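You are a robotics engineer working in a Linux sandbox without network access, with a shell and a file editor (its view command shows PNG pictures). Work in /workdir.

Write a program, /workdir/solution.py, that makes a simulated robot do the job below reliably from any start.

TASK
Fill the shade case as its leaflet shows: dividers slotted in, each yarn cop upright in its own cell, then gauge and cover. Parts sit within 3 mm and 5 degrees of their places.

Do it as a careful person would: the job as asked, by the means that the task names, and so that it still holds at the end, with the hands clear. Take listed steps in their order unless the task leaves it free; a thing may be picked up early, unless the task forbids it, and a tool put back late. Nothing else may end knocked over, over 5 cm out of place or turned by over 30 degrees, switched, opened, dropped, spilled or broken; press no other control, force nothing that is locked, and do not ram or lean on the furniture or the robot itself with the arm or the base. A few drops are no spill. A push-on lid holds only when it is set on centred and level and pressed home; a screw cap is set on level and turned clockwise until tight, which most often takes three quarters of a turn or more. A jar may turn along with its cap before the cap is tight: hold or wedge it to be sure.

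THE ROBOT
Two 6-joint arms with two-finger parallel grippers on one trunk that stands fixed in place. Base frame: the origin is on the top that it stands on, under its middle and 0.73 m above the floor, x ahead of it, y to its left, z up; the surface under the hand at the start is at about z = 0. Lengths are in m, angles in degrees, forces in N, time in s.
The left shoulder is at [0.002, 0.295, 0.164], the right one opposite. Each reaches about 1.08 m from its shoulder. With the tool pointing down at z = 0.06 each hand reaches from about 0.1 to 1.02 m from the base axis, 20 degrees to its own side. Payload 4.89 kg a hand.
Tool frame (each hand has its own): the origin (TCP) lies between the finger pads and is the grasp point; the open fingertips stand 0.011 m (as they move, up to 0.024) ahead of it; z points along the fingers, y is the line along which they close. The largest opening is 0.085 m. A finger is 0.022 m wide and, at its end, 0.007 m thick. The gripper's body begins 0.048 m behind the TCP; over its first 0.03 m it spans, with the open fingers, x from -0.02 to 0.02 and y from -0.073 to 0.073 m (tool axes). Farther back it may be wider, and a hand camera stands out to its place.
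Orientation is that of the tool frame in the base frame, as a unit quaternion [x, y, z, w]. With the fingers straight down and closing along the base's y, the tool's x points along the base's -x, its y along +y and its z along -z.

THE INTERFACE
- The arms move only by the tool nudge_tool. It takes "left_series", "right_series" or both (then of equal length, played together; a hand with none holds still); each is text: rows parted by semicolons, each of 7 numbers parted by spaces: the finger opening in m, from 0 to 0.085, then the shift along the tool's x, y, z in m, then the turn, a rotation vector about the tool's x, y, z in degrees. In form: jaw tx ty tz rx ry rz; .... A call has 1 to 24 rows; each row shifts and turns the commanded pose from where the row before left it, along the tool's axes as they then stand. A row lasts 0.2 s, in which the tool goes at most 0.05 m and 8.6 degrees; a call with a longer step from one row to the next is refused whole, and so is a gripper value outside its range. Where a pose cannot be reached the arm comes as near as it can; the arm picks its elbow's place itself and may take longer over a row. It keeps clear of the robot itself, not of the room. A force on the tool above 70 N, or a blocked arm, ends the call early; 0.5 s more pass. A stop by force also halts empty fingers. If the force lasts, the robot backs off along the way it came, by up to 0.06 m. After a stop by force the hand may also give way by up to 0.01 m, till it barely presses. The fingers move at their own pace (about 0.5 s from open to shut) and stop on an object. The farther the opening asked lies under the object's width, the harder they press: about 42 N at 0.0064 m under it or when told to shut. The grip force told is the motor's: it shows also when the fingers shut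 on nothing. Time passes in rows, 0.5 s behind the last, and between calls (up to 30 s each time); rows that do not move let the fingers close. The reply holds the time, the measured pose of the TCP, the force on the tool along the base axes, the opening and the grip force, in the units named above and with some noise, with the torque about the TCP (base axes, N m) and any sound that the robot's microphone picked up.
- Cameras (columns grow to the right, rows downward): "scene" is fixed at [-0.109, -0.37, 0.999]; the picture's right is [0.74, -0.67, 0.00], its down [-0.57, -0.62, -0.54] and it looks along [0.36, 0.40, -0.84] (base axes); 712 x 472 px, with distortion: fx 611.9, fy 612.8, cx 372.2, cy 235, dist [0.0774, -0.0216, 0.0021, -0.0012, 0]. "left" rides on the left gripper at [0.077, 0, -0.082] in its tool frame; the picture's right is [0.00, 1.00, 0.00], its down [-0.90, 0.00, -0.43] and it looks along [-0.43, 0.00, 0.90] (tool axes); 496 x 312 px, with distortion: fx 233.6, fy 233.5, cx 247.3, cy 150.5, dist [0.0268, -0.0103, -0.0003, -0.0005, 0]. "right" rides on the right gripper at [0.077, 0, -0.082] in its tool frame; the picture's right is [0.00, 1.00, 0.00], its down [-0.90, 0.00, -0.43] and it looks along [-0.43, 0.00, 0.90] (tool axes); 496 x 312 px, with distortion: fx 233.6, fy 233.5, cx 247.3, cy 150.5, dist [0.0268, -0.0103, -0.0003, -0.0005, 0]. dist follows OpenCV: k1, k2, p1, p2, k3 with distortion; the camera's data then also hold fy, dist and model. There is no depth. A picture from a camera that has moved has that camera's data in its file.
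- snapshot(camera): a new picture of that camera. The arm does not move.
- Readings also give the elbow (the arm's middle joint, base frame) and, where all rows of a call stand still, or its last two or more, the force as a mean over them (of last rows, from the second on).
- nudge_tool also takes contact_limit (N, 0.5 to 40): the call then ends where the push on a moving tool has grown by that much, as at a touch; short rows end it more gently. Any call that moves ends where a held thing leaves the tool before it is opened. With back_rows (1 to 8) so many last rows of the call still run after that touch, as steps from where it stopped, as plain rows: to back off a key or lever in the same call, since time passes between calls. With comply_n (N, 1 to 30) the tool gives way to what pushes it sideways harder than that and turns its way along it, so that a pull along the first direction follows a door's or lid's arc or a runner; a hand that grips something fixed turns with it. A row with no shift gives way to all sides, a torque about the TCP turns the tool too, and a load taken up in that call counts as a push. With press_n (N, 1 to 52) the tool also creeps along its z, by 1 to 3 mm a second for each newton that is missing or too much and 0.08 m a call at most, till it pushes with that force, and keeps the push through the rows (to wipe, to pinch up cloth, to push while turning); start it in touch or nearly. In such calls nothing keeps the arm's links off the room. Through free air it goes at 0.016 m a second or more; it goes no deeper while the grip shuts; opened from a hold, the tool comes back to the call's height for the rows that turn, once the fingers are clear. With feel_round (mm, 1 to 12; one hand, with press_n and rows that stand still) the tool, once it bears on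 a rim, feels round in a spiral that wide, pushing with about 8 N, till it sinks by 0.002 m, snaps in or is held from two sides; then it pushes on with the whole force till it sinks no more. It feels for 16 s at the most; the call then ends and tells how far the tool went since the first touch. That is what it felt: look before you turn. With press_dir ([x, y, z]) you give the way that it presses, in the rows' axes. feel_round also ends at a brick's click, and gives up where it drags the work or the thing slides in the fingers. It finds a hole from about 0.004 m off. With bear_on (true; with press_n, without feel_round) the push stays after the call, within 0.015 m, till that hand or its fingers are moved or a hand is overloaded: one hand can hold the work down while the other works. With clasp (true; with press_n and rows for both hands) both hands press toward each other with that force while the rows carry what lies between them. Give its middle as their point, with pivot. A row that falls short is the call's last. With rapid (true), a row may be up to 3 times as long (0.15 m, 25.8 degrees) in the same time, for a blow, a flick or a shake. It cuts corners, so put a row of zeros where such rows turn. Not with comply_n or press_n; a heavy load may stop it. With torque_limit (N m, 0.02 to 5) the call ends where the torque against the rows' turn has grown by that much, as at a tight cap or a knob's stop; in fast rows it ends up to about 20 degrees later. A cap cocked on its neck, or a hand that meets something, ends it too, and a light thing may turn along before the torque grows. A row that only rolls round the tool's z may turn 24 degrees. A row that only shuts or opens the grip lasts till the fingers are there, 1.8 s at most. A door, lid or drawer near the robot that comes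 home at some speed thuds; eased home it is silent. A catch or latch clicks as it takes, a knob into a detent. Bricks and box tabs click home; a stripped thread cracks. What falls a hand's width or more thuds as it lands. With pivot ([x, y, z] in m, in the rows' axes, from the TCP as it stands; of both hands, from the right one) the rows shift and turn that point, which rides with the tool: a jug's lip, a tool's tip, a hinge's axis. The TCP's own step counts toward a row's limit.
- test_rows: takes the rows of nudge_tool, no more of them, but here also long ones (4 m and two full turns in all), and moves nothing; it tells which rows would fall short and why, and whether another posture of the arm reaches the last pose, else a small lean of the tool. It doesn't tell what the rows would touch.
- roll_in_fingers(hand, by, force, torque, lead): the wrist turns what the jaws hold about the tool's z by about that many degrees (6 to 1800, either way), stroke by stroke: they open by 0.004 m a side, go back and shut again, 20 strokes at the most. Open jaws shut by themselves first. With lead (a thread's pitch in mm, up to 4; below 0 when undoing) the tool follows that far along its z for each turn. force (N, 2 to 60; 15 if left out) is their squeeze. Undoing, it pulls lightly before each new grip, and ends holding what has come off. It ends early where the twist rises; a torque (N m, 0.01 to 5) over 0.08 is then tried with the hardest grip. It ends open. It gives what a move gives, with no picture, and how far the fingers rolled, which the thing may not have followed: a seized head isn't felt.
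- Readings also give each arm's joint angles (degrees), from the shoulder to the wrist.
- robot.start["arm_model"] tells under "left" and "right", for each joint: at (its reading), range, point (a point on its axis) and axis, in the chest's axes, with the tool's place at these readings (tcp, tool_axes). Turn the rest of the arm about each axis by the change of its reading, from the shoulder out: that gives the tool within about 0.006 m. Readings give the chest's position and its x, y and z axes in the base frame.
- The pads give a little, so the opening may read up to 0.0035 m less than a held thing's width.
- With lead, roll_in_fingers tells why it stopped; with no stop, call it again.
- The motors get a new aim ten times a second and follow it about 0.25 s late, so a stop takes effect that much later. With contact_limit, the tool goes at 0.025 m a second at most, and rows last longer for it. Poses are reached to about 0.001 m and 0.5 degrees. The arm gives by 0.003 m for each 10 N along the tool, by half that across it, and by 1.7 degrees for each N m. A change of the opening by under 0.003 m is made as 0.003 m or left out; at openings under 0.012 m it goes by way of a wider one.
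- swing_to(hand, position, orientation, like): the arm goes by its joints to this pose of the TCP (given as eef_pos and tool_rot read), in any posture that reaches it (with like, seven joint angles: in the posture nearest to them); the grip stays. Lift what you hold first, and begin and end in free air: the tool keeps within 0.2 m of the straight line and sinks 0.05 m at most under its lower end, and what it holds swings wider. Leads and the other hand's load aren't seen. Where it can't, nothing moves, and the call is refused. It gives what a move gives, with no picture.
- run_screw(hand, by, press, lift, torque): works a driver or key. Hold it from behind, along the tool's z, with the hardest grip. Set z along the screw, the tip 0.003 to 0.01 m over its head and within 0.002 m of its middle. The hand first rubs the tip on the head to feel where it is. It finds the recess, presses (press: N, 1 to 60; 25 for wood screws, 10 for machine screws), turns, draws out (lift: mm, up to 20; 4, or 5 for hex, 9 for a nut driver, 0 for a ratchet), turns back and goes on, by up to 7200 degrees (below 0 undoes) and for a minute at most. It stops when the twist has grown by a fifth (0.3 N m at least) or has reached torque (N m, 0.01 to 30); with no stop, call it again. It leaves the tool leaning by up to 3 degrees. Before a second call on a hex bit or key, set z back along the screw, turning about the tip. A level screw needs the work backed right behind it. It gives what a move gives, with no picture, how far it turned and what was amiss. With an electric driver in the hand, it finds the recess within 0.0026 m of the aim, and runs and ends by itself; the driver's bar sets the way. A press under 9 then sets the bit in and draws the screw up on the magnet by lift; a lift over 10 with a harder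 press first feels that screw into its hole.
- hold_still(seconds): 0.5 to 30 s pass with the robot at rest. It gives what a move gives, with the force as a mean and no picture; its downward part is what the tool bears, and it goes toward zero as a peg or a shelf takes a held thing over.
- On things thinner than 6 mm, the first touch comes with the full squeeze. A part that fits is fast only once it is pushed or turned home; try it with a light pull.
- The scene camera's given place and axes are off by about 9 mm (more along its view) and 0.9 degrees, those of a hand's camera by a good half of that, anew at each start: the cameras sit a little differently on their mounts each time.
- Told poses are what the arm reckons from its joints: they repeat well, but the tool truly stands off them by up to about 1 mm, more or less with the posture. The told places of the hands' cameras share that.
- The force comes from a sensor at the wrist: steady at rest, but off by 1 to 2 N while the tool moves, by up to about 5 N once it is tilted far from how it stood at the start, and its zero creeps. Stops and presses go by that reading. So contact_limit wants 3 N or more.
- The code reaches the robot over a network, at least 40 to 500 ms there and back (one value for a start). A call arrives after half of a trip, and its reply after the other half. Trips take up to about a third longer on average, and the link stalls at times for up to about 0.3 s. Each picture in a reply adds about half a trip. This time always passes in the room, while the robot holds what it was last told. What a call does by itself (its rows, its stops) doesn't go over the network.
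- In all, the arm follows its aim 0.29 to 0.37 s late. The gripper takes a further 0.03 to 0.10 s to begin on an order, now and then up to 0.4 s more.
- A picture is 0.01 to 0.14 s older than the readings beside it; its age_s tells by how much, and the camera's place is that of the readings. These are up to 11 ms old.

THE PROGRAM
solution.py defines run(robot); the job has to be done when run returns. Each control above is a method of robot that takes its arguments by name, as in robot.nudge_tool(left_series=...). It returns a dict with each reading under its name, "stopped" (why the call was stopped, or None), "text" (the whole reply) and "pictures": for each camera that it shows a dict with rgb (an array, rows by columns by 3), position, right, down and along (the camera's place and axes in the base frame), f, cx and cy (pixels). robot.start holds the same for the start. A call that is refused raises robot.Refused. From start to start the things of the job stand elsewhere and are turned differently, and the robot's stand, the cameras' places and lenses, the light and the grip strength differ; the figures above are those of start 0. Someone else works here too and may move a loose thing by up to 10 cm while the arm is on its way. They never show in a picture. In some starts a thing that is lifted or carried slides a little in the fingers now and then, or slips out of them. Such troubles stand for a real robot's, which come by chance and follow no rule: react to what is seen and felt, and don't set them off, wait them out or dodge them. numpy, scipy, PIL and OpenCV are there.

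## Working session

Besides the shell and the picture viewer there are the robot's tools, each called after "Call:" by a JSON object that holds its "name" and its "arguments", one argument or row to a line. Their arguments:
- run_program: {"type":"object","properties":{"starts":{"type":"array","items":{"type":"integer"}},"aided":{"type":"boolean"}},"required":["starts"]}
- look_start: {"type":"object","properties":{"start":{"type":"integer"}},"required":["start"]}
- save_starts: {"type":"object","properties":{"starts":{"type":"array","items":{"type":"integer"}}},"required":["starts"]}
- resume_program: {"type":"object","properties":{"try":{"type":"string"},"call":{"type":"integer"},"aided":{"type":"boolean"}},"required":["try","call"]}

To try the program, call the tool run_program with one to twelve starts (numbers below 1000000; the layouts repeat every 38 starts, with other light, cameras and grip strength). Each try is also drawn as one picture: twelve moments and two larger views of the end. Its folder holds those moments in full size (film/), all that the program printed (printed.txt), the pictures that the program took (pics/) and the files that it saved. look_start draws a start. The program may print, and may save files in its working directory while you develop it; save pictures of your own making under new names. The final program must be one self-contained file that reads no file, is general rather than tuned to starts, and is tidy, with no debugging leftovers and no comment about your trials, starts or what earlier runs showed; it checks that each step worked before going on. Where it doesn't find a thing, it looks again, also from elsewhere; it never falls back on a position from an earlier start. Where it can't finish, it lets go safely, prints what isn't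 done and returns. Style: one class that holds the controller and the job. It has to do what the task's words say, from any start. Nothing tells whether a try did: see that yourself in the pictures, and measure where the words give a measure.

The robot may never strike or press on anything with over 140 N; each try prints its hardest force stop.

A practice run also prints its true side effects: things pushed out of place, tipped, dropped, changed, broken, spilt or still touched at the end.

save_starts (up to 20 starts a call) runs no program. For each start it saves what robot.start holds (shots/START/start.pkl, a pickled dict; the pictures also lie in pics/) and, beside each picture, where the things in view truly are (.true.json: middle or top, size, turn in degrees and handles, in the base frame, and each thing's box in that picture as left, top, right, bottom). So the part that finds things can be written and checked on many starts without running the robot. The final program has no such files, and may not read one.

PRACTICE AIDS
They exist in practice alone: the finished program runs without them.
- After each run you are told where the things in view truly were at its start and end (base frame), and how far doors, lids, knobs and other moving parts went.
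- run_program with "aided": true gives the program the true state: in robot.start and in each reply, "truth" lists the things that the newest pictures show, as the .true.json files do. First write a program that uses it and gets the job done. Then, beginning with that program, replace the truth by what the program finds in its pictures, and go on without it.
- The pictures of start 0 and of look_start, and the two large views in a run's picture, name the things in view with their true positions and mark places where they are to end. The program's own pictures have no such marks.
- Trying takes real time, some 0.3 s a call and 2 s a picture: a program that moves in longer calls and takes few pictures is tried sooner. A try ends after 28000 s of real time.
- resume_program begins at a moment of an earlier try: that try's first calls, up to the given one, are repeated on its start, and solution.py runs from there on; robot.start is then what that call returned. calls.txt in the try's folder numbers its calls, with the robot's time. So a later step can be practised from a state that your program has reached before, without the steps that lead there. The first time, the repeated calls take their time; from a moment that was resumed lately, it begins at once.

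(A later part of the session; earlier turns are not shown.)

```bash
cd /workdir; cat src/80_job.py
```

```text
    # ------------------------------------------------------------ picking and placing

    def holding(self, hand):
        """Tells whether the hand still has its part; if not, the part's place is no longer known."""
        part = self.held[hand]
        if part:
            width = WIDTH[part.kind] + wider(part.kind, part.grip)
            if abs(self.opening(hand) - width + 0.001) > (0.002 if width < 0.01 else 0.0038):
                part.last = frame((self.measured(hand) @ part.grip)[:3, 3], part.last[:3, :3])
                self.held[hand] = None
        return self.held[hand] is not None

    def pick(self, part, plans):
        """Takes a part by the first of the plans that can be reached and lifts it clear; returns the hand that has it."""
        def way():
            return way_in(part.kind, part.pose @ plan.turned, part.pose @ plan.turned @ inverse(plan.grip))

        for plan in plans:
            extra = wider(part.kind, plan.grip)
            self.jaw[plan.hand] = TAKE[part.kind] + extra
            if self.go(plan.hand, way()[0], plan.rest):
                break
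            part.failures[plan.hand] += 0.25
        else:
            return None
        hand, expected = plan.hand, part.pose
        view = self.snap(hand)
        if not self.confirm([view], part):
            part.pose = None
        self.check_around(view, expected[:3, 3])
        if any(other.pose is None for other in self.parts) or not close(expected, part.pose, 0.005, 12):
            return None
        hover, _, _, grasp, _, clear = way()
        if not (self.position(hand, hover) and self.straight(hand, grasp, contact_limit=5)):
            self.straight(hand, hover)
            part.pose = None
            part.failures[hand] += 0.5
            return None
        if extra:
            self.straight(hand, grasp @ frame(0.006 * Z), 0.002, contact_limit=3)
        self.set_jaw(hand, max(WIDTH[part.kind] + extra - 0.0075, 0))
        shift, rotation = difference(self.measured(hand), grasp)
        part.grip = frame(shift * [1, 0, 1], turn(Y, rotation[1])) @ plan.grip
        if part.racked and part.kind in PLATES and not part.fallen:
            self.racks += rack(part.kind, part.pose)
        part.pose, part.racked, part.fallen, part.done = None, False, False, False
        self.held[hand], self.trued = part, False
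        if self.holding(hand) and self.straight(hand, frame(0.012 * Z) @ grasp, 0.004):
            self.straight(hand, clear, 0.015)
        if not self.holding(hand):
            part.failures[hand] += 0.5 * (extra > 0)
            self.set_jaw(hand, TAKE[part.kind] + extra)
            self.straight(hand, clear)
        return hand if self.holding(hand) else None

    def hand_over(self, giver, part):
        """Passes a plate to the other hand, which holds it such that it can be slotted in; returns the hand that has it then."""
        taker, held_as = other_hand(giver), grips(part.kind)[0]
        costs = self.take_overs(taker, part, part.grip[None])[0]
        options = ((grip, pose) for grip in held_as[np.argsort(costs)[:min(np.isfinite(costs).sum(), 3)]]
                   for pose in self.meetings({giver: part.grip, taker: grip}))
        for grip, pose in options:
            grasp, away, self.jaw[taker] = pose @ inverse(grip), frame(-0.07 * Z), TAKE_OVER
            if not (self.holding(giver) and self.go(giver, pose @ inverse(part.grip), None) and self.holding(giver)
                    and self.travel(taker, joints_for(taker, grasp @ away))):
                continue
            if self.straight(taker, grasp, contact_limit=4):
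                self.set_jaw(taker, 0)
                if self.opening(taker) > 0.002:
                    self.set_jaw(giver, TAKE[part.kind] + wider(part.kind, part.grip))
                    part.grip, self.held[giver], self.held[taker] = grip, None, part
                    self.straight(giver, self.aim[giver] @ away, 0.015)
                    self.level(taker, part)
                    return taker if self.holding(taker) else None
                self.set_jaw(taker, TAKE_OVER)
            self.straight(taker, grasp @ away)
            break
        self.carry(giver, part, self.ranked(giver, part, "back", frame(0.02 * Z) @ part.last[None], 0))
        part.failures[giver] += 0.5
        self.let_down(giver)
        return None

    def measure_grip(self, view, part):
        """Measures how a part sits in the fingers; tells whether that is about as it was thought to."""
        def measure(x=0, z=0, angle=0):
            slid = view.tool @ frame((x, 0, z + 0.012), turn(Y, angle)) @ frame(-0.012 * Z) @ part.grip
            return fit_part([view], part, slid, spread, axes=view.tool[:3, :3], rounds=((6, 4), (0, 3), (0, 2)))

        def merit(fit):
            return (fit.tried > 15) * fit.share - np.linalg.norm(difference(expected, fit.pose), axis=1) @ (25, 0.012)

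        spread = {"cop": [0.002, 0.0005, 0.001, 0.003, 0.03, 0.003],
                  "cover": [0.001, 0.001, 0.001, 0.01, 0.02, 0.02]}.get(part.kind, [0.002, 0.0005, 0.0003, 0.002, 0.002, 0.005])
        expected, fit = view.tool @ part.grip, measure()
        if part.kind == "cop" and fit.share < 0.8:
            fit = max((measure(*slide) for slide in grid([0, -0.007, 0.007], [0, 0.006, 0.012], [0, -20, 20])), key=merit)
        if fit.tried > 15 and fit.share > 0.45:
            part.grip = inverse(view.tool) @ fit.pose
        return close(expected, view.tool @ part.grip, 0.004, 4)

    def carry(self, hand, part, plans):
        """Takes the held part over the first of the planned places that can be reached, and returns that plan."""
        for plan in plans:
            if self.holding(hand) and self.go(hand, way_out(part.kind, plan.target, plan.target @ inverse(part.grip))[0], plan.rest):
                return plan if self.holding(hand) else None
        return None

    def put(self, hand, part, home):
        """Sets the held part down: at its place if that can be done with this grip, or else somewhere handier."""
        misses = 0
        for attempt in range(10):
            plan = self.carry(hand, part, self.plan_put(hand, part, home and misses < 2 and attempt < 5))
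            view = self.snap(hand) if plan else None
            if not self.holding(hand):
                return
            if not (plan and self.measure_grip(view, part)):
                continue
            target = plan.target
            if plan.to == "home":
                seen = self.case_in([view], shapes(part.kind, view.tool @ part.grip))
                target = between(self.case, seen, [0.5])[0] @ inverse(self.case) @ target
            way = way_out(part.kind, target, target @ inverse(part.grip))
            if part.kind in PLATES:
                down = self.slot_in(hand, part, target)
            else:
                down = self.seat_cover(hand, way) if part.kind == "cover" else self.set_down(hand, way)
            if self.holding(hand) and (down or plan.to != "home"):
                self.release(hand, part, way)
                if plan.to == "home" and part.kind == "cop":
                    part.done = True
                elif plan.to == "home":
                    self.verify(part)
                return
            misses += 1
            self.straight(hand, frame((way[0] - self.aim[hand])[2, 3] * Z) @ self.aim[hand], 0.006)
            if part.kind in PLATES and self.holding(hand):
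                self.level(hand, part)
            if not self.holding(hand):
                return
        raise Unfinished(f"the {part.name} could not be set down")

    def set_down(self, hand, way):
        """Lowers a part until it touches; tells whether that was at the expected height."""
        if self.position(hand, way[0]):
            self.straight(hand, frame(-0.005 * Z) @ way[2], contact_limit=4)
        return self.measured(hand)[2, 3] - way[2][2, 3] < 0.006

    def seat_cover(self, hand, way):
        """Lowers the cover, and each time that it lands on the case's rim a little further to the side that bears."""
        for step in (0.0013, 0.0013, 0.001, 0.001, 0.0013, 0.0008, 0.0008):
            if self.set_down(hand, way) or not self.holding(hand):
                return True
            landed, loads = self.aim[hand], []
            for height in (-0.0015, 0.004):
                self.straight(hand, frame(height * Z) @ landed, 0.002, still=3)
                loads.append(self.wrench(hand))
            way = frame(step * unit(np.cross(Z, (loads[0] - loads[1])[3:]))) @ way
        return False

    def release(self, hand, part, way):
        """Lets go of a part that has been set down and draws the hand back."""
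        part.pose = part.last = self.measured(hand) @ part.grip
        if part.kind == "cop":
            part.pose = part.last = settled("cop", self.case, part.pose)
        self.held[hand] = None
        self.set_jaw(hand, RELEASE[part.kind])
        shift = frame((self.aim[hand] - way[2])[:3, 3])
        for pose, step in zip(way[3:], (0.007, 0.015, 0.025)):
            self.straight(hand, shift @ pose, step)

    def level(self, hand, part):
        """Presses the lower edge of a divider or the gauge on the case's front wall, which squares it in the fingers."""
        place = frame((GAUGE_SLOT - 0.004, 0.068 * (part.kind == "gauge"), RIM + SIZE[part.kind][2] / 2), turn(Z, 90))
        plan = self.carry(hand, part, self.ranked(hand, part, "wall", self.case @ place @ np.array([np.eye(4), HALF_TURN]), 0))
        if plan:
            tool = plan.target @ inverse(part.grip)
            self.straight(hand, frame(-0.008 * Z) @ tool, contact_limit=14)
            part.grip = inverse(frame((self.measured(hand) - tool)[2, 3] * Z) @ tool) @ plan.target
            self.straight(hand, way_out(part.kind, plan.target, tool)[0], 0.015)

    def wrench(self, hand):
        return np.r_[self.state.get(hand + "_mean force", self.state[hand + "_wrist_force"]), self.state[hand + "_wrist_torque"]]

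    def slot_in(self, hand, part, target):
        """Feels a divider or the gauge into its grooves, first the end under the camera; tells whether it went home.

        The place of its lower edge is told by five lengths from the grooves' mouth: along it, the two ends sideways
        and the two ends' heights. The loads on it are told in the same way.
        """
        length, _, height = SIZE[part.kind]
        depth = RIM - target[2, 3] + height / 2
        lower_edge = frame(-height / 2 * Z) @ (np.eye(4) if part.grip[0, 0] > 0 else HALF_TURN)
        mouth = frame(depth * Z) @ target @ lower_edge
        to_pose = np.array([[1, 0, 0, 0, 0], [0, 0.5, 0.5, 0, 0], [0, 0, 0, 0.5, 0.5], [0, 0, 0, 0, 0],
                            [0, 0, 0, -1 / length, 1 / length], [0, 1 / length, -1 / length, 0, 0]])

        def tool(place):
            return mouth @ nudged(to_pose @ place) @ inverse(part.grip @ lower_edge)

        def move(place, step=0.002):
            self.straight(hand, tool(place), step / 2, still=2)
            force, torque = (self.wrench(hand) - unloaded).reshape(2, 3)
            torque = torque + np.cross((self.measured(hand) - mouth)[:3, 3], force)
            return np.r_[force @ mouth[:3, :3], torque @ mouth[:3, :3]] @ to_pose

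        def give_way(load):
            place[:3] += np.array([0.00015, 0.0003, 0.0003]) * (load[:3] - np.clip(load[:3], [-1.2, -0.6, -0.6], [1.2, 0.6, 0.6]))

        def lower(end):
            swings, load = [0.0015, -0.0015, 0.0025, -0.0025, 0.0035, -0.0035, 0.005, -0.005], np.zeros(5)
            while load[3:].sum() > 2.2 or place[3 + end] > -0.0039:
                if load[3:].sum() <= 2.2:
                    place[3 + end:] -= 0.0013 if place[3 + end] < 0.002 else place[3 + end]
                elif swings and self.holding(hand):
                    place[1 + end] = swings.pop(0)
                    load = move(place, 0.001)
                else:
                    return False
                give_way(load)
                load = move(place)
            return True

        def push_on():
            while place[0] < 0.008 and move(place)[0] > -2.5:
                place[0] += 0.0011

        def find_groove():
            for swing in (0.0025, 0.004, 0.006):
                push_on()
                plus, minus = (move(np.r_[place[0], side, place[2:]], 0.001)[1:3].sum() for side in (swing, -swing))
                if minus - plus > 6:
                    place[1] = swing * np.clip((minus + plus) / (minus - plus), -1, 1)
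                    return True
            return False

        place = np.array([-0.006, 0, 0, 0.003, 0.015])
        if not (self.straight(hand, frame(0.01 * Z) @ tool(place), 0.015)
                and self.straight(hand, tool(place), contact_limit=4) and self.position(hand, tool(place))):
            return False
        self.send(hand, self.aim[hand][None], still=2)
        unloaded = self.wrench(hand)
        if not lower(0):
            return False
        place[0] += 0.003
        if part.kind != "gauge" and not find_groove():
            return False
        push_on()
        place[0] -= 0.0008
        if not lower(1):
            return False
        wiggles, load = 0, np.zeros(5)
        while self.holding(hand) and wiggles < 8:
            reached = mouth[2, 3] - (self.measured(hand) @ part.grip @ lower_edge)[2, 3]
            push = load[3:].sum()
            if push > 5 and reached > depth - 0.003:
                return True
            if push > 5:
                wiggles += 1
                circle = (0.0008 + 0.0002 * wiggles) * (turn(Z, np.arange(0, 720, 60)) @ X)
                self.send(hand, np.array([tool(place + (x, y, y * (-1) ** (wiggles // 3), 0, 0)) for x, y, _ in circle]))
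            elif place[3:].mean() < -depth - 0.008:
                return False
            else:
                place[3:] = place[3:].mean() - 0.003
            give_way(load)
            load = move(place)
        return False

    # ------------------------------------------------------------ the job

    def make_room(self, part):
        """Moves aside the nearest cop, or the cover, that may be in the way of taking a part; tells whether there was one."""
        others = [other for other in self.parts if other.kind not in PLATES and other is not part and (part.fallen or not other.done)]
        gaps = [distance_to(shapes(other.kind, other.pose), apply(part.pose, hull(part.kind)[:, :3])).min() for other in others]
        for index in np.argsort(gaps + self.random.uniform(0, 0.01, len(gaps))):
            plans = self.plan(others[index], False) if gaps[index] < 0.08 else []
            if plans:
                hand = self.pick(others[index], plans)
                if hand:
                    self.put(hand, others[index], False)
                return True
        return False

    def advance(self, part):
        """Takes a part once and brings it to its place, or nearer to being placed. A cover that fell on the case is set aside."""
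        home, plans = part.kind != "cover" or self.trued, []
        while not plans:
            part.tries += 1
            if part.tries > 14:
                raise Unfinished(f"the {part.name} would not stay in its place")
            plans = self.plan(part, home)
            if not plans and not self.make_room(part):
                raise Unfinished(f"the {part.name} cannot be reached")
            self.find_missing()
        hand = self.pick(part, plans)
        if hand and part.kind in PLATES and not self.plan_put(hand, part, home):
            hand = self.hand_over(hand, part)
        if hand:
            self.put(hand, part, home)

    def pinch(self, part, goal, yaw):
        """Closes the fingers on a cop in its cell, which slides it to the goal that way; tells whether a cop was felt."""
        poses, held_as = goal @ frame(axes=turn(Z, yaw + np.array([0, 180]))), grips("cop")[0][0]
        for hand in HANDS:
            costs, rests = self.judge(hand, way_in("cop", poses, poses @ inverse(held_as)), TAKE["cop"], part)
            for index in np.argsort(costs):
                hover, _, _, grasp, _, _ = way_in("cop", poses[index], poses[index] @ inverse(held_as))
                self.jaw[hand] = TAKE["cop"]
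                if np.isfinite(costs[index]) and self.go(hand, hover, rests[index]):
                    felt = False
                    if self.straight(hand, grasp, contact_limit=5) and self.position(hand, grasp):
                        self.set_jaw(hand, WIDTH["cop"] - 0.006)
                        felt = self.opening(hand) > WIDTH["cop"] - 0.003
                        self.set_jaw(hand, TAKE["cop"])
                    self.straight(hand, hover, 0.015)
                    return felt
        return False

    def true_up(self):
        """Measures the cops in the case and slides those that are off to the middles of their cells, until none is."""
        cops, felt = [part for part in self.parts if part.kind == "cop"], set()
        for _ in range(5):
            offsets = self.measure_cops()
            off = [part for part in cops if (
                part.name not in felt if offsets[part.name] is None else np.linalg.norm(offsets[part.name]) > 0.0018)]
            for yaw in (45, 135):
                for part in off:
                    offset = offsets[part.name]
                    if part.done and (offset is None or abs(offset @ turn(Z, yaw) @ Y) > 0.0008):
                        beyond = -0.5 * offset if offset is not None and part.name in felt else np.zeros(3)
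                        part.done = self.pinch(part, frame(beyond) @ self.case @ part.home, yaw)
            felt |= {part.name for part in off}
            for part in cops:
                part.pose = part.pose if part.done else None
            self.trued = all(part.done for part in cops)
            if not (off and self.trued):
                return
        print("Some cops may stand a little off the middles of their cells.")

    def let_down(self, hand):
        """Lowers whatever a hand holds onto what is under it, and lets go."""
        if self.holding(hand):
            above, part, self.held[hand] = self.aim[hand], self.held[hand], None
            self.straight(hand, frame(-0.4 * Z) @ above, contact_limit=4)
            part.last = self.measured(hand) @ part.grip
            self.set_jaw(hand, RELEASE[part.kind] + wider(part.kind, part.grip))
            self.straight(hand, above, 0.01)

    def over_case(self, part):
        return np.abs(apply(inverse(self.case), apply(part.pose, hull(part.kind)[:, :3]))[:, :2]).max(1).min() < 0.11

    def run(self):
        try:
            self.calibrate()
            self.survey()
            while part := next((part for part in self.parts if not part.done), None):
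                if part.kind in ("gauge", "cover") and not (self.trued or self.over_case(part)):
                    self.true_up()
                else:
                    self.advance(part)
                self.find_missing()
        except (Unfinished, self.robot.Refused) as reason:
            print(f"Stopped: {reason}.")
        for hand in HANDS:
            self.let_down(hand)
            self.park(hand)
        undone = [part.name for part in self.parts if not part.done]
        print("Not done: " + ", ".join(undone) + "." if undone else "The case is filled and covered.")


def run(robot):
    ShadeCaseJob(robot).run()
```

```bash
cd /workdir; cat src/00_head.py src/45_grips.py src/60_plan.py
```

```text
"""Fills the shade case: long dividers, short dividers, twelve yarn cops, gauge, cover."""
from types import SimpleNamespace as Record

import cv2
import numpy as np
from scipy.ndimage import black_tophat, uniform_filter1d
from scipy.spatial.transform import Rotation

X, Y, Z = np.eye(3)
DOWN = np.diag([-1.0, 1.0, -1.0])
HANDS = ("right", "left")

# The arm. The left one is the mirror image of the right one.
ARM_BASE = np.array([0.06, -0.42, 0.164])
UPPER_ARM, FOREARM, ARM_OFFSET, WRIST_LINK, HAND_LENGTH = 0.425, 0.392, 0.134, 0.1, 0.242
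JOINT_LOW = np.radians([-165, -90, 12, -60, 25, -170])
JOINT_HIGH = np.radians([165, 105, 158, 265, 155, 170])
JOINT_WEIGHTS = np.array([3, 3, 3, 1.5, 1.5, 1])
RESTS = np.radians([(*joints, 90, 0) for joints in ((0, -35, 115, 80), (-25, -35, 115, 80), (0, -40, 100, 105),
                                                    (-25, -40, 100, 105), (25, -15, 80, 65), (55, 0, 55, 35), (80, 0, 50, 20))])
CAMERA_AT = np.array([0.077, 0.0, -0.0815])
OPEN = 0.085
WRIST_MARGIN, ELBOW_MARGIN, BASE_MARGIN = 0.04, 0.028, 0.008
POST = np.array([[0, 0, 0.02, 0.055], [0, 0, 0.07, 0.055], [0.03, 0, 0.12, 0.035]]
                + [[-0.02 - 0.16 * k, 0, 0.1 + 0.7 * k, 0.03] for k in np.linspace(0, 1, 20)])

# Heights over the table, and the parts' sizes along their own axes (z is up as they are to stand).
MAT, CASE_FLOOR, GAUGE_FLOOR, RIM, CLEAR = 0.009, 0.017, 0.0315, 0.0488, 0.105
SIZE = {"long": (0.201, 0.004, 0.03), "short": (0.151, 0.004, 0.03), "gauge": (0.07, 0.005, 0.046),
        "cop": (0.036, 0.036, 0.069), "cover": (0.222, 0.188, 0.106)}

# The bench in the case's frame (the middle of the cells, on the table): middle, lean about y, size.
FIXTURES = [((0, 0, -0.5), 0, (3, 3, 1)),                      # table
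            ((0.12, 0, 0), 0, (0.58, 0.86, 2 * MAT)),          # mat
            ((0, -1.11, 0), 0, (3, 1, 3)),                     # side wall
            ((0.91, 0, 0), 0, (1, 3, 3)),                      # back wall
            ((0.367, 0, 0.112), 30, (0.16, 0.425, 0.33)),      # leaflet
            ((-0.007, 0, 0), 0, (0.22, 0.27, 2 * CASE_FLOOR)), # the case's plinth, then its walls
            ((0.0773, 0, 0), 0, (0.0085, 0.213, 2 * RIM)), ((-0.0853, 0, 0), 0, (0.0246, 0.213, 2 * RIM)),
            ((-0.008, 0.1023, 0), 0, (0.179, 0.0086, 2 * RIM)), ((-0.008, -0.1023, 0), 0, (0.179, 0.0086, 2 * RIM))]
ROWS, COLUMNS, GAUGE_SLOT = (0.05, 0.0, -0.05), (0.075, 0.025, -0.025, -0.075), -0.0846

# Where the cameras look from: offsets from the case, and spots in the case's frame with an offset from each.
CASE_VIEWS = np.array([(0.1, 0.1, 0.2), (-0.1, 0.12, 0.2), (-0.08, -0.14, 0.18), (0.1, -0.12, 0.2), (0, 0, 0.2)])
CASE_PANS = (0, 18, -18, 18, -22)
BENCH = np.array([-0.33, 0.3, -0.64, 0.6])
BENCH_VIEWS = {"right": [(0.15, -0.02, (-0.1, 0, 0.33)), (0.1, -0.2, (-0.02, 0.12, 0.28)), (0.1, -0.36, (-0.08, 0.02, 0.33)),
                         (-0.12, -0.42, (0.18, 0.06, 0.3)), (-0.05, -0.25, (0.03, -0.03, 0.32)), (-0.18, -0.2, (0.14, 0.05, 0.31)),
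                         (-0.17, 0.03, (0.1, 0, 0.33))],
               "left": [(-0.06, 0.29, (0.17, 0.04, 0.24)), (-0.06, 0.29, (-0.12, -0.1, 0.24)), (0.11, 0.32, (-0.06, 0.06, 0.36)),
                        (0.12, 0.12, (-0.08, 0.06, 0.33))]}

# The leaflet's order, row by row from the back left, with each yarn's tones against the mat (see tones).
YARNS = {"red": (-0.76, 0.96, 0.41), "pink": (-0.11, 0.38, -0.08), "orange": (-0.48, 0.49, 1.0),
         "yellow": (-0.37, 0.06, 1.16), "green": (-0.71, -0.63, 0.23), "teal": (-0.53, -1.06, -0.65),
         "blue": (-0.83, -0.3, -0.87), "purple": (-0.5, 0.45, -0.64), "white": (0.16, -0.04, -0.11),
         "grey": (-0.29, -0.05, -0.14), "brown": (-0.79, 0.28, 0.3), "black": (-1.06, -0.02, -0.13)}
TIP_TONES = (0.2, 0.03, 0.13)
BACKGROUNDS = {"mat": (0, 0, 0), "shade": (-0.4, 0.02, 0.05), "table": (0.12, 0.04, 0.11), "wood": (-0.15, 0.08, 0.3),
               "case": (-0.35, 0.17, 0.1)}


# ---------------------------------------------------------------- holding

HALF_TURN = frame(axes=turn(Z, 180))
PLATES = ("long", "short", "gauge")
WIDTH = {"long": 0.004, "short": 0.004, "gauge": 0.005, "cop": 0.036, "cover": 0.0285}
TAKE = {"long": 0.02, "short": 0.02, "gauge": 0.017, "cop": 0.052, "cover": 0.05}
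RELEASE = {"long": 0.014, "short": 0.014, "gauge": 0.0125, "cop": 0.044, "cover": 0.05}
TAKE_OVER = 0.03


def grips(kind):
    """The ways to hold a part, as its poses in the tool frame, and how much each is to be avoided."""
    def grip(ahead, lean, point, spin=0):
        return frame(ahead * Z, turn(Y, lean) @ turn(X, 180) @ turn(Z, spin)) @ frame(-np.array(point))

    if kind == "cop":
        ways = [(grip(0.014, lean, (0, 0, 0.0095)) if abs(lean) < 30 else grip(0.016, lean, (0, 0, 0.013)), abs(lean) / 40)
                for lean in (0, 12, -12, 25, -25, 40, -40, 55, -55, 70, -70, 80, -80, 95, -95, 110, -110, 125, -125)]
        ways += [(grip(0.016, lean, (0, 0, -0.021)), 4) for lean in (110, -110, 125, -125, 140, -140, 155, -155)]
    elif kind == "cover":
        ways = [(grip(0, 0, (0, 0, 0.054), spin), 0.3 * (spin != 90)) for spin in range(0, 180, 30)]
    else:
        best, others = {"long": (0.025, (-0.035, -0.025, 0, 0.035)), "short": (0, (-0.008, 0.008, 0.048)),
                        "gauge": (0, (-0.012, 0.012, -0.024, 0.024))}[kind]
        ways = [(grip(0.016, lean, (x, 0, SIZE[kind][2] / 2 - 0.006 + 0.002 * (kind == "gauge"))), 40 * abs(x - best) + abs(lean) / 10)
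                for x in (best, *others) for lean in (0, 15, -15, 30, -30)]
    if kind != "cop":
        ways += [(held_as @ HALF_TURN, dislike) for held_as, dislike in ways]
    return np.array([way[0] for way in ways]), np.array([way[1] for way in ways])


def other_grips(kind):
    """All the other ways to hold a plate that has fallen, as for grips, in groups of one width."""
    for width in (size for size in SIZE[kind] if size < OPEN):
        held_as, dislike = [], []
        for axes in Rotation.create_group("O").as_matrix():
            length, across, depth = np.abs(axes @ SIZE[kind])
            if np.isclose(across, width) and length > 0.02:
                x, lean, skew = grid(np.linspace(-1, 1, 7) * (length / 2 - 0.011), np.arange(-40, 41, 20),
                                     np.arange(-30, 31, 15) if width > 0.01 else [0]).T
                reach = min(depth / 2, 0.014) + width / 2 * np.sin(np.radians(abs(skew))) - 0.011 * np.tan(np.radians(abs(lean)))
                held_as += list(frame((fingertips(width) - reach)[:, None] * Z, turn(Y, lean) @ turn(X, skew))
                                @ frame(depth / 2 * Z - x[:, None] * X, axes))
                dislike += list(abs(lean) / 15 + abs(skew) / 10 + 5 * abs(x))
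        held_as, dislike = np.array(held_as), np.array(dislike)
        fits = gap_between(carried(held_as, hull(kind)), hand_spheres(width + TAKE[kind] - WIDTH[kind])) > 0
        yield held_as[fits], dislike[fits]


def wider(kind, held_as):
    """By how much a plate is wider between the fingers, with such grips, than it is between its faces."""
    return SIZE[kind][np.abs(held_as.reshape(-1, 4, 4)[0, 1, :3]).argmax()] - WIDTH[kind] if kind in PLATES else 0.0


def alike(kind):
    """The turns about its own axis that make no difference to a part."""
    return frame(axes=turn(Z, np.arange(0, 360, 15 if kind == "cop" else 360)))


def shapes(kind, pose, shrink=0.0):
    """The solids that make up a part."""
    if kind == "cover":
        return [solid(pose @ frame(-0.014 * Z), (*SIZE[kind][:2], 0.078)), solid(pose, (0.025, 0.025, SIZE[kind][2]), True)]
    return [solid(pose, np.subtract(SIZE[kind], shrink * (kind == "cop")), kind == "cop")]


def rack(kind, pose):
    """The solids that a plate stands in at the start."""
    foot = frame((*pose[:2, 3], MAT + 0.0065), pose[:3, :3])
    if kind == "gauge":
        return [solid(foot, (0.083, 0.022, 0.014))]
    return [solid(foot @ frame(share * SIZE[kind][0] * X), (0.009, 0.019, 0.013)) for share in (-0.36, 0.36)]


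def lowest(poses, spheres):
    """The height of the lowest point of spheres that ride on poses."""
    return (apply(poses, spheres[:, :3])[..., 2] - spheres[:, 3]).min(-1)


def way_in(kind, poses, tools):
    """For parts at poses and the tool poses that grip them: the way in along the fingers, then up until all is clear."""
    low = lowest(tools, hand_spheres(TAKE[kind]))
    hover = np.maximum((CLEAR - low) / np.maximum(-tools[..., 2, 2], 0.45), 0.05)[..., None]
    rise = np.maximum(CLEAR - np.minimum(lowest(poses, hull(kind)), low), 0.02)[..., None]
    return np.stack([tools @ frame(-share * hover * Z) for share in (1, 0.5, 0.2, 0)]
                    + [frame(share * rise * Z) @ tools for share in (0.3, 1)], -3)


def way_out(kind, poses, tools):
    """For parts set down at poses by the tool: the way down from where they are clear, and the empty hand's way back."""
    fingers = hand_spheres(RELEASE[kind])
    back = tools @ frame(-0.045 * Z)
    rise = np.maximum(CLEAR - np.minimum(lowest(poses, hull(kind)), lowest(tools, fingers)), 0.02)[..., None]
    return np.stack([frame(rise * Z) @ tools, frame(0.3 * rise * Z) @ tools, tools, tools @ frame(-0.02 * Z), back,
                     frame(np.maximum(CLEAR + 0.01 - lowest(back, fingers), 0)[..., None] * Z) @ back], -3)


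def settled(kind, case, pose):
    """The pose at rest on the bench that is meant by a measured one, if there is one near it."""
    lean = np.degrees(np.arccos(np.clip(pose[2, 2], -1, 1)))
    level = np.cross(Z, pose[:3, 2]) if lean > 45 else pose[:3, 0]
    rest = resting(kind, case, [(*pose[:2, 3], np.degrees(np.arctan2(level[1], level[0])), 90 * (lean > 45))])[0]
    return rest if abs(lean - 90 * (lean > 45)) < 5 and abs(rest[2, 3] - pose[2, 3]) < 0.004 else pose


def parts_in_order():
    """The parts in the leaflet's order, each with its place in the case's frame."""
    def part(name, kind, x, y, yaw, colour):
        home = frame((x, y, (GAUGE_FLOOR if kind == "gauge" else CASE_FLOOR) + SIZE[kind][2] / 2), turn(Z, yaw))
        return Record(name=name, kind=kind, colour=colour, home=home, pose=None, last=None, grip=None, done=False,
                      racked=True, fallen=False, tries=0, failures=dict.fromkeys(HANDS, 0))

    return ([part(f"{where} long divider", "long", x, 0, 90, "wood") for where, x in (("back", 0.025), ("front", -0.025))]
            + [part(f"{where} short divider", "short", 0, y, 0, "wood") for where, y in (("left", 0.05), ("middle", 0), ("right", -0.05))]
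            + [part(f"{colour} cop", "cop", x, y, 0, colour) for colour, (x, y) in zip(YARNS, grid(ROWS, COLUMNS))]
            + [part("gauge", "gauge", GAUGE_SLOT, 0, 90, "brass"), part("cover", "cover", -0.008, 0, 90, "frame")])

    # ------------------------------------------------------------ planning

    def judge(self, hand, ways, opening, part, held_as=None):
        """What it costs to run the tool along each of the ways (inf if it cannot), and where the other arm waits then."""
        shape, ways = ways.shape[:-3], ways.reshape((-1,) + ways.shape[-3:])
        joints = joints_for(hand, ways)
        costs, rests = np.full(len(ways), np.inf), np.zeros(len(ways), int)
        with np.errstate(invalid="ignore"):
            usable = np.flatnonzero(np.abs(np.diff(joints, axis=1)).max((1, 2)) < 0.9)
        solids, spheres, other = self.solids(part), hand_spheres(opening), other_hand(hand)
        room, swept = np.ones(len(usable)), np.zeros((len(usable), 0, 4))
        for step in np.argsort(ways[:, :, 2, 3].sum(0)):
            moving, margin = self.clearance(hand, joints[usable, step], spheres, solids)
            if held_as is not None and step > 3:
                load = apply(ways[usable, step] @ held_as.reshape(-1, 4, 4)[usable], hull(part.kind)[:, :3])
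                margin = np.minimum(margin, distance_to(solids[2:], load).min(1) + 0.006)
            kept = margin > 0.0015
            usable, room = usable[kept], np.minimum(room, margin)[kept]
            swept = np.concatenate([swept[kept], moving[kept]], 1)
        for rank, rest in enumerate(self.rests(other)):
            apart = gap_between(swept, self.other_arm(hand, RESTS[rest])) - 0.012
            cost = 250 * np.maximum(0.009 - np.minimum(room, apart), 0) + 0.3 * (rank > 0) \
                + 0.1 * np.abs(joints[usable, 0] - self.joints(hand)).max(1) + 3 * np.maximum(joints[usable, 0, 0] - 1.4, 0)
            better = (apart > 0) & (cost < costs[usable])
            costs[usable[better]], rests[usable[better]] = cost[better], rest
            usable, room, swept = (values[apart < 0.009] for values in (usable, room, swept))
        barred = np.linalg.norm(wrist_of(ways)[:, :, None] - self.barred[hand], axis=-1).min((1, 2))
        return (costs + 60 * np.maximum(0.1 - barred, 0)).reshape(shape), rests.reshape(shape)

    def takes(self, hand, part, poses, held_as):
        """What it costs to take a part that is at each of the poses with each of the grips, and the other arm's rest."""
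        tools = poses @ inverse(held_as)
        costs, rests = np.full(tools.shape[:-2], np.inf), np.zeros(tools.shape[:-2], int)
        steep = (-tools[..., 2, 2] > 0.45) & (np.abs(tools[..., 2, 1]) < 0.55)
        opening = TAKE[part.kind] + wider(part.kind, held_as)
        poses, held_as = (np.broadcast_to(values, tools.shape)[steep] for values in (poses, held_as))
        costs[steep], rests[steep] = self.judge(hand, way_in(part.kind, poses, tools[steep]), opening, part, held_as)
        return costs + 3 * np.abs(tools[..., 2, 1]), rests

    def puts(self, hand, part, poses, held_as):
        """What it costs to set a part down at each of the poses with each of the grips, and the other arm's rest."""
        tools, opening = poses @ inverse(held_as), RELEASE[part.kind] + wider(part.kind, held_as)
        return self.judge(hand, way_out(part.kind, np.broadcast_to(poses, tools.shape), tools), opening, part)

    def destinations(self, part, home):
        """Lists of poses that a part may be taken to, the best list first, with the costs of the single poses."""
        if part.kind == "cop":
            if home:
                yield "home", self.case @ part.home @ alike("cop"), np.zeros(len(alike("cop")))
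            yield from self.bench_places(part)
        elif part.kind == "cover" and not home:
            yield self.cover_places(part)
        else:
            poses = self.case @ part.home @ np.array([np.eye(4), HALF_TURN])
            yield "home", poses, 2.0 * (poses[:, :3, 0] @ part.last[:3, 0] < 0)

    def bench_places(self, part):
        """Free places on the bench to stand a cop on, then to lay it on such that it can be taken on from there."""
        spots = apply(self.case, grid(np.arange(-0.14, 0.18, 0.02), np.arange(-0.39, 0.4, 0.02), [0.022]))
        free = distance_to(self.solids(part)[2:], spots)
        reach, moved = (np.linalg.norm(spots[:, :2] - point[:2], axis=1) for point in (ARM_BASE, part.last[:, 3]))
        costs = 2.5 + moved + 2 * (moved < 0.1) - 20 * np.minimum(free, 0.1) + self.random.uniform(0, 0.2, len(spots))
        chosen = []
        for index in np.argsort(costs):
            if free[index] > 0.045 and 0.3 < reach[index] < 0.85 and all(np.linalg.norm(spots[index] - spots[k]) > 0.07 for k in chosen):
                chosen.append(index)
        if not chosen:
            return
        places = np.array([(*spots[index, :2], yaw, 0) for index in chosen[:8] for yaw in range(0, 360, 30)])
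        costs = np.repeat(costs[chosen[:8]], 12)
        yield "stand", resting("cop", self.case, places), costs + 3
        poses = resting("cop", self.case, places + (0, 0, 0, 90))[:, None] @ alike("cop")[[6, 18]]
        held_as = grips("cop")[0]
        onward = held_as[(-held_as[:, 2, 2] > 0.5) & (-held_as[:, 2, 2] < 0.8)][:, None, None]
        further = np.min([self.takes(hand, part, poses, onward)[0].min((0, 2)) for hand in HANDS], 0)
        yield "lay", poses.reshape(-1, 4, 4), np.repeat(costs + np.minimum(further, 6) + 4, 2)

    def cover_places(self, part):
        """Places on the mat, beside the case, where the cover stands well clear of everything."""
        places = grid(np.arange(-0.06, 0.3, 0.015), np.arange(0.24, 0.385, 0.015), np.arange(0, 360, 15))
        poses = self.case @ frame(np.c_[places[:, :2], np.full(len(places), MAT + SIZE["cover"][2] / 2)], turn(Z, places[:, 2]))
        loose = [other.pose[:3, 3] for other in self.parts if other.pose is not None and other is not part]
        room = np.minimum(distance_to(self.solids(part)[2:], apply(poses, hull("cover")[::4, :3])).min(1) + 0.02,
                          distance_to(shapes("cover", np.eye(4)), apply(inverse(poses), np.array(loose))).min(1))
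        shift, rotation = (np.linalg.norm(values, axis=1) for values in difference(part.last, poses))
        costs = np.where(room > 0.035, 60 * np.maximum(0.06 - room, 0) + 5 * shift + rotation / 90, np.inf)
        return "stand", poses[np.argsort(costs)[:30]], np.sort(costs)[:30]

    def plan(self, part, home=True):
        """Ways to take a part such that it can be set down at its place or else somewhere handier, the best first."""
        held_as, dislike = grips(part.kind)
        dislike = dislike + self.random.uniform(0, 0.5 * sum(part.failures.values()), len(dislike))
        takes, plans = {}, []
        for name, targets, target_costs in self.destinations(part, home):
            for hand in HANDS:
                handicap = 0.7 * (hand == "left") + 1.5 * part.failures[hand]
                if hand not in takes:
                    takes[hand] = self.takes(hand, part, part.pose @ alike(part.kind), held_as[:, None])
                costs, rests = takes[hand]
                least = costs.min(1) + dislike + handicap
                for grip in np.argsort(least):
                    if least[grip] + target_costs.min() >= min([plan.cost + 1 for plan in plans] + [99]):
                        break
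                    put = (target_costs + self.puts(hand, part, targets, held_as[grip])[0]).min()
                    plans += [Record(cost=costs[grip, way] + dislike[grip] + handicap + put, hand=hand, to=name, grip=held_as[grip],
                                     turned=alike(part.kind)[way], rest=rests[grip, way]) for way in np.argsort(costs[grip])[:2]]
            if min([plan.cost for plan in plans] + [99]) < 5:
                break
        if part.fallen and part.kind in PLATES and min([plan.cost for plan in plans] + [99]) > 7:
            plans += self.plan_passing(part)
        return sorted((plan for plan in plans if np.isfinite(plan.cost)), key=lambda plan: plan.cost)[:8]

    def take_overs(self, hand, part, giving):
        """What it costs a hand to take a plate over from the other's grips, with each of its usual ones, and slot it in."""
        held_as, dislike = grips(part.kind)
        homes = self.case @ part.home @ np.array([np.eye(4), HALF_TURN])
        onward = dislike + self.puts(hand, part, homes, held_as[:, None])[0].min(1)
        giver = carried(inverse(giving), hand_spheres(TAKE[part.kind] + wider(part.kind, giving)))
        apart = gap_between(giver[:, None], carried(inverse(held_as), hand_spheres(TAKE_OVER)))
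        return np.where(apart > 0.011, onward + 200 * np.maximum(0.018 - apart, 0), np.inf)

    def plan_passing(self, part):
        """Ways to take a fallen plate such that the other hand can take it over."""
        plans = []
        for held_as, dislike in other_grips(part.kind):
            for hand in HANDS:
                costs, rests = self.takes(hand, part, part.pose, held_as)
                costs = costs + dislike + 1.5 * part.failures[hand] + self.random.uniform(0, 0.5 * sum(part.failures.values()), len(costs))
                usable = np.flatnonzero(np.isfinite(costs))
                if len(usable):
                    costs[usable] += self.take_overs(other_hand(hand), part, held_as[usable]).min(1) + 0.7 * (hand == "right") + 5
                plans += [Record(cost=costs[k], hand=hand, to="pass", grip=held_as[k], turned=np.eye(4), rest=rests[k])
                          for k in np.argsort(costs)[:4]]
        return plans

    def meetings(self, held_as):
        """Poses in the air, the best first, at which a plate can be held with each hand's grip, and each hand can draw back."""
        poses = frame(self.random.uniform((0.25, -0.25, 0.2), (0.55, 0.25, 0.45), (4000, 3)),
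                      Rotation.from_quat(self.random.normal(size=(4000, 4))).as_matrix())
        joints = np.array([joints_for(hand, (poses @ inverse(held_as[hand]))[:, None] @ frame(np.outer([0, -0.07], Z))) for hand in HANDS])
        costs = np.abs(joints[:, :, 0] - RESTS[0]).max(-1).sum(0) + 2 * np.abs(np.diff(joints, axis=2)).max((0, 2, 3))
        order = np.argsort(costs)[:min(np.isfinite(costs).sum(), 150)]
        (right, right_room), (left, left_room) = (
            self.clearance(hand, angles[order].reshape(-1, 6), hand_spheres(OPEN), self.solids()) for hand, angles in zip(HANDS, joints))
        room = np.min([right_room, left_room, gap_between(right[:, :31], left) - 0.015, gap_between(right, left[:, :31]) - 0.015]
                      + [(arm[..., 2] - arm[..., 3]).min(1) - CLEAR for arm in (right, left)], 0)
        return poses[order[room.reshape(-1, 2).min(1) > 0.015]][:3]

    def ranked(self, hand, part, name, poses, costs):
        """The best of the poses to set the held part down at, as plans."""
        more, rests = self.puts(hand, part, poses, part.grip)
        costs = costs + more
        return [Record(cost=costs[k], to=name, target=poses[k], rest=rests[k]) for k in np.argsort(costs)[:5] if np.isfinite(costs[k])]

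    def plan_put(self, hand, part, home):
        """Places to set the held part down at, the best first."""
        plans = []
        for destination in self.destinations(part, home):
            plans += self.ranked(hand, part, *destination)
            if any(plan.cost < 4 for plan in plans):
                break
        return sorted(plans, key=lambda plan: plan.cost)
```

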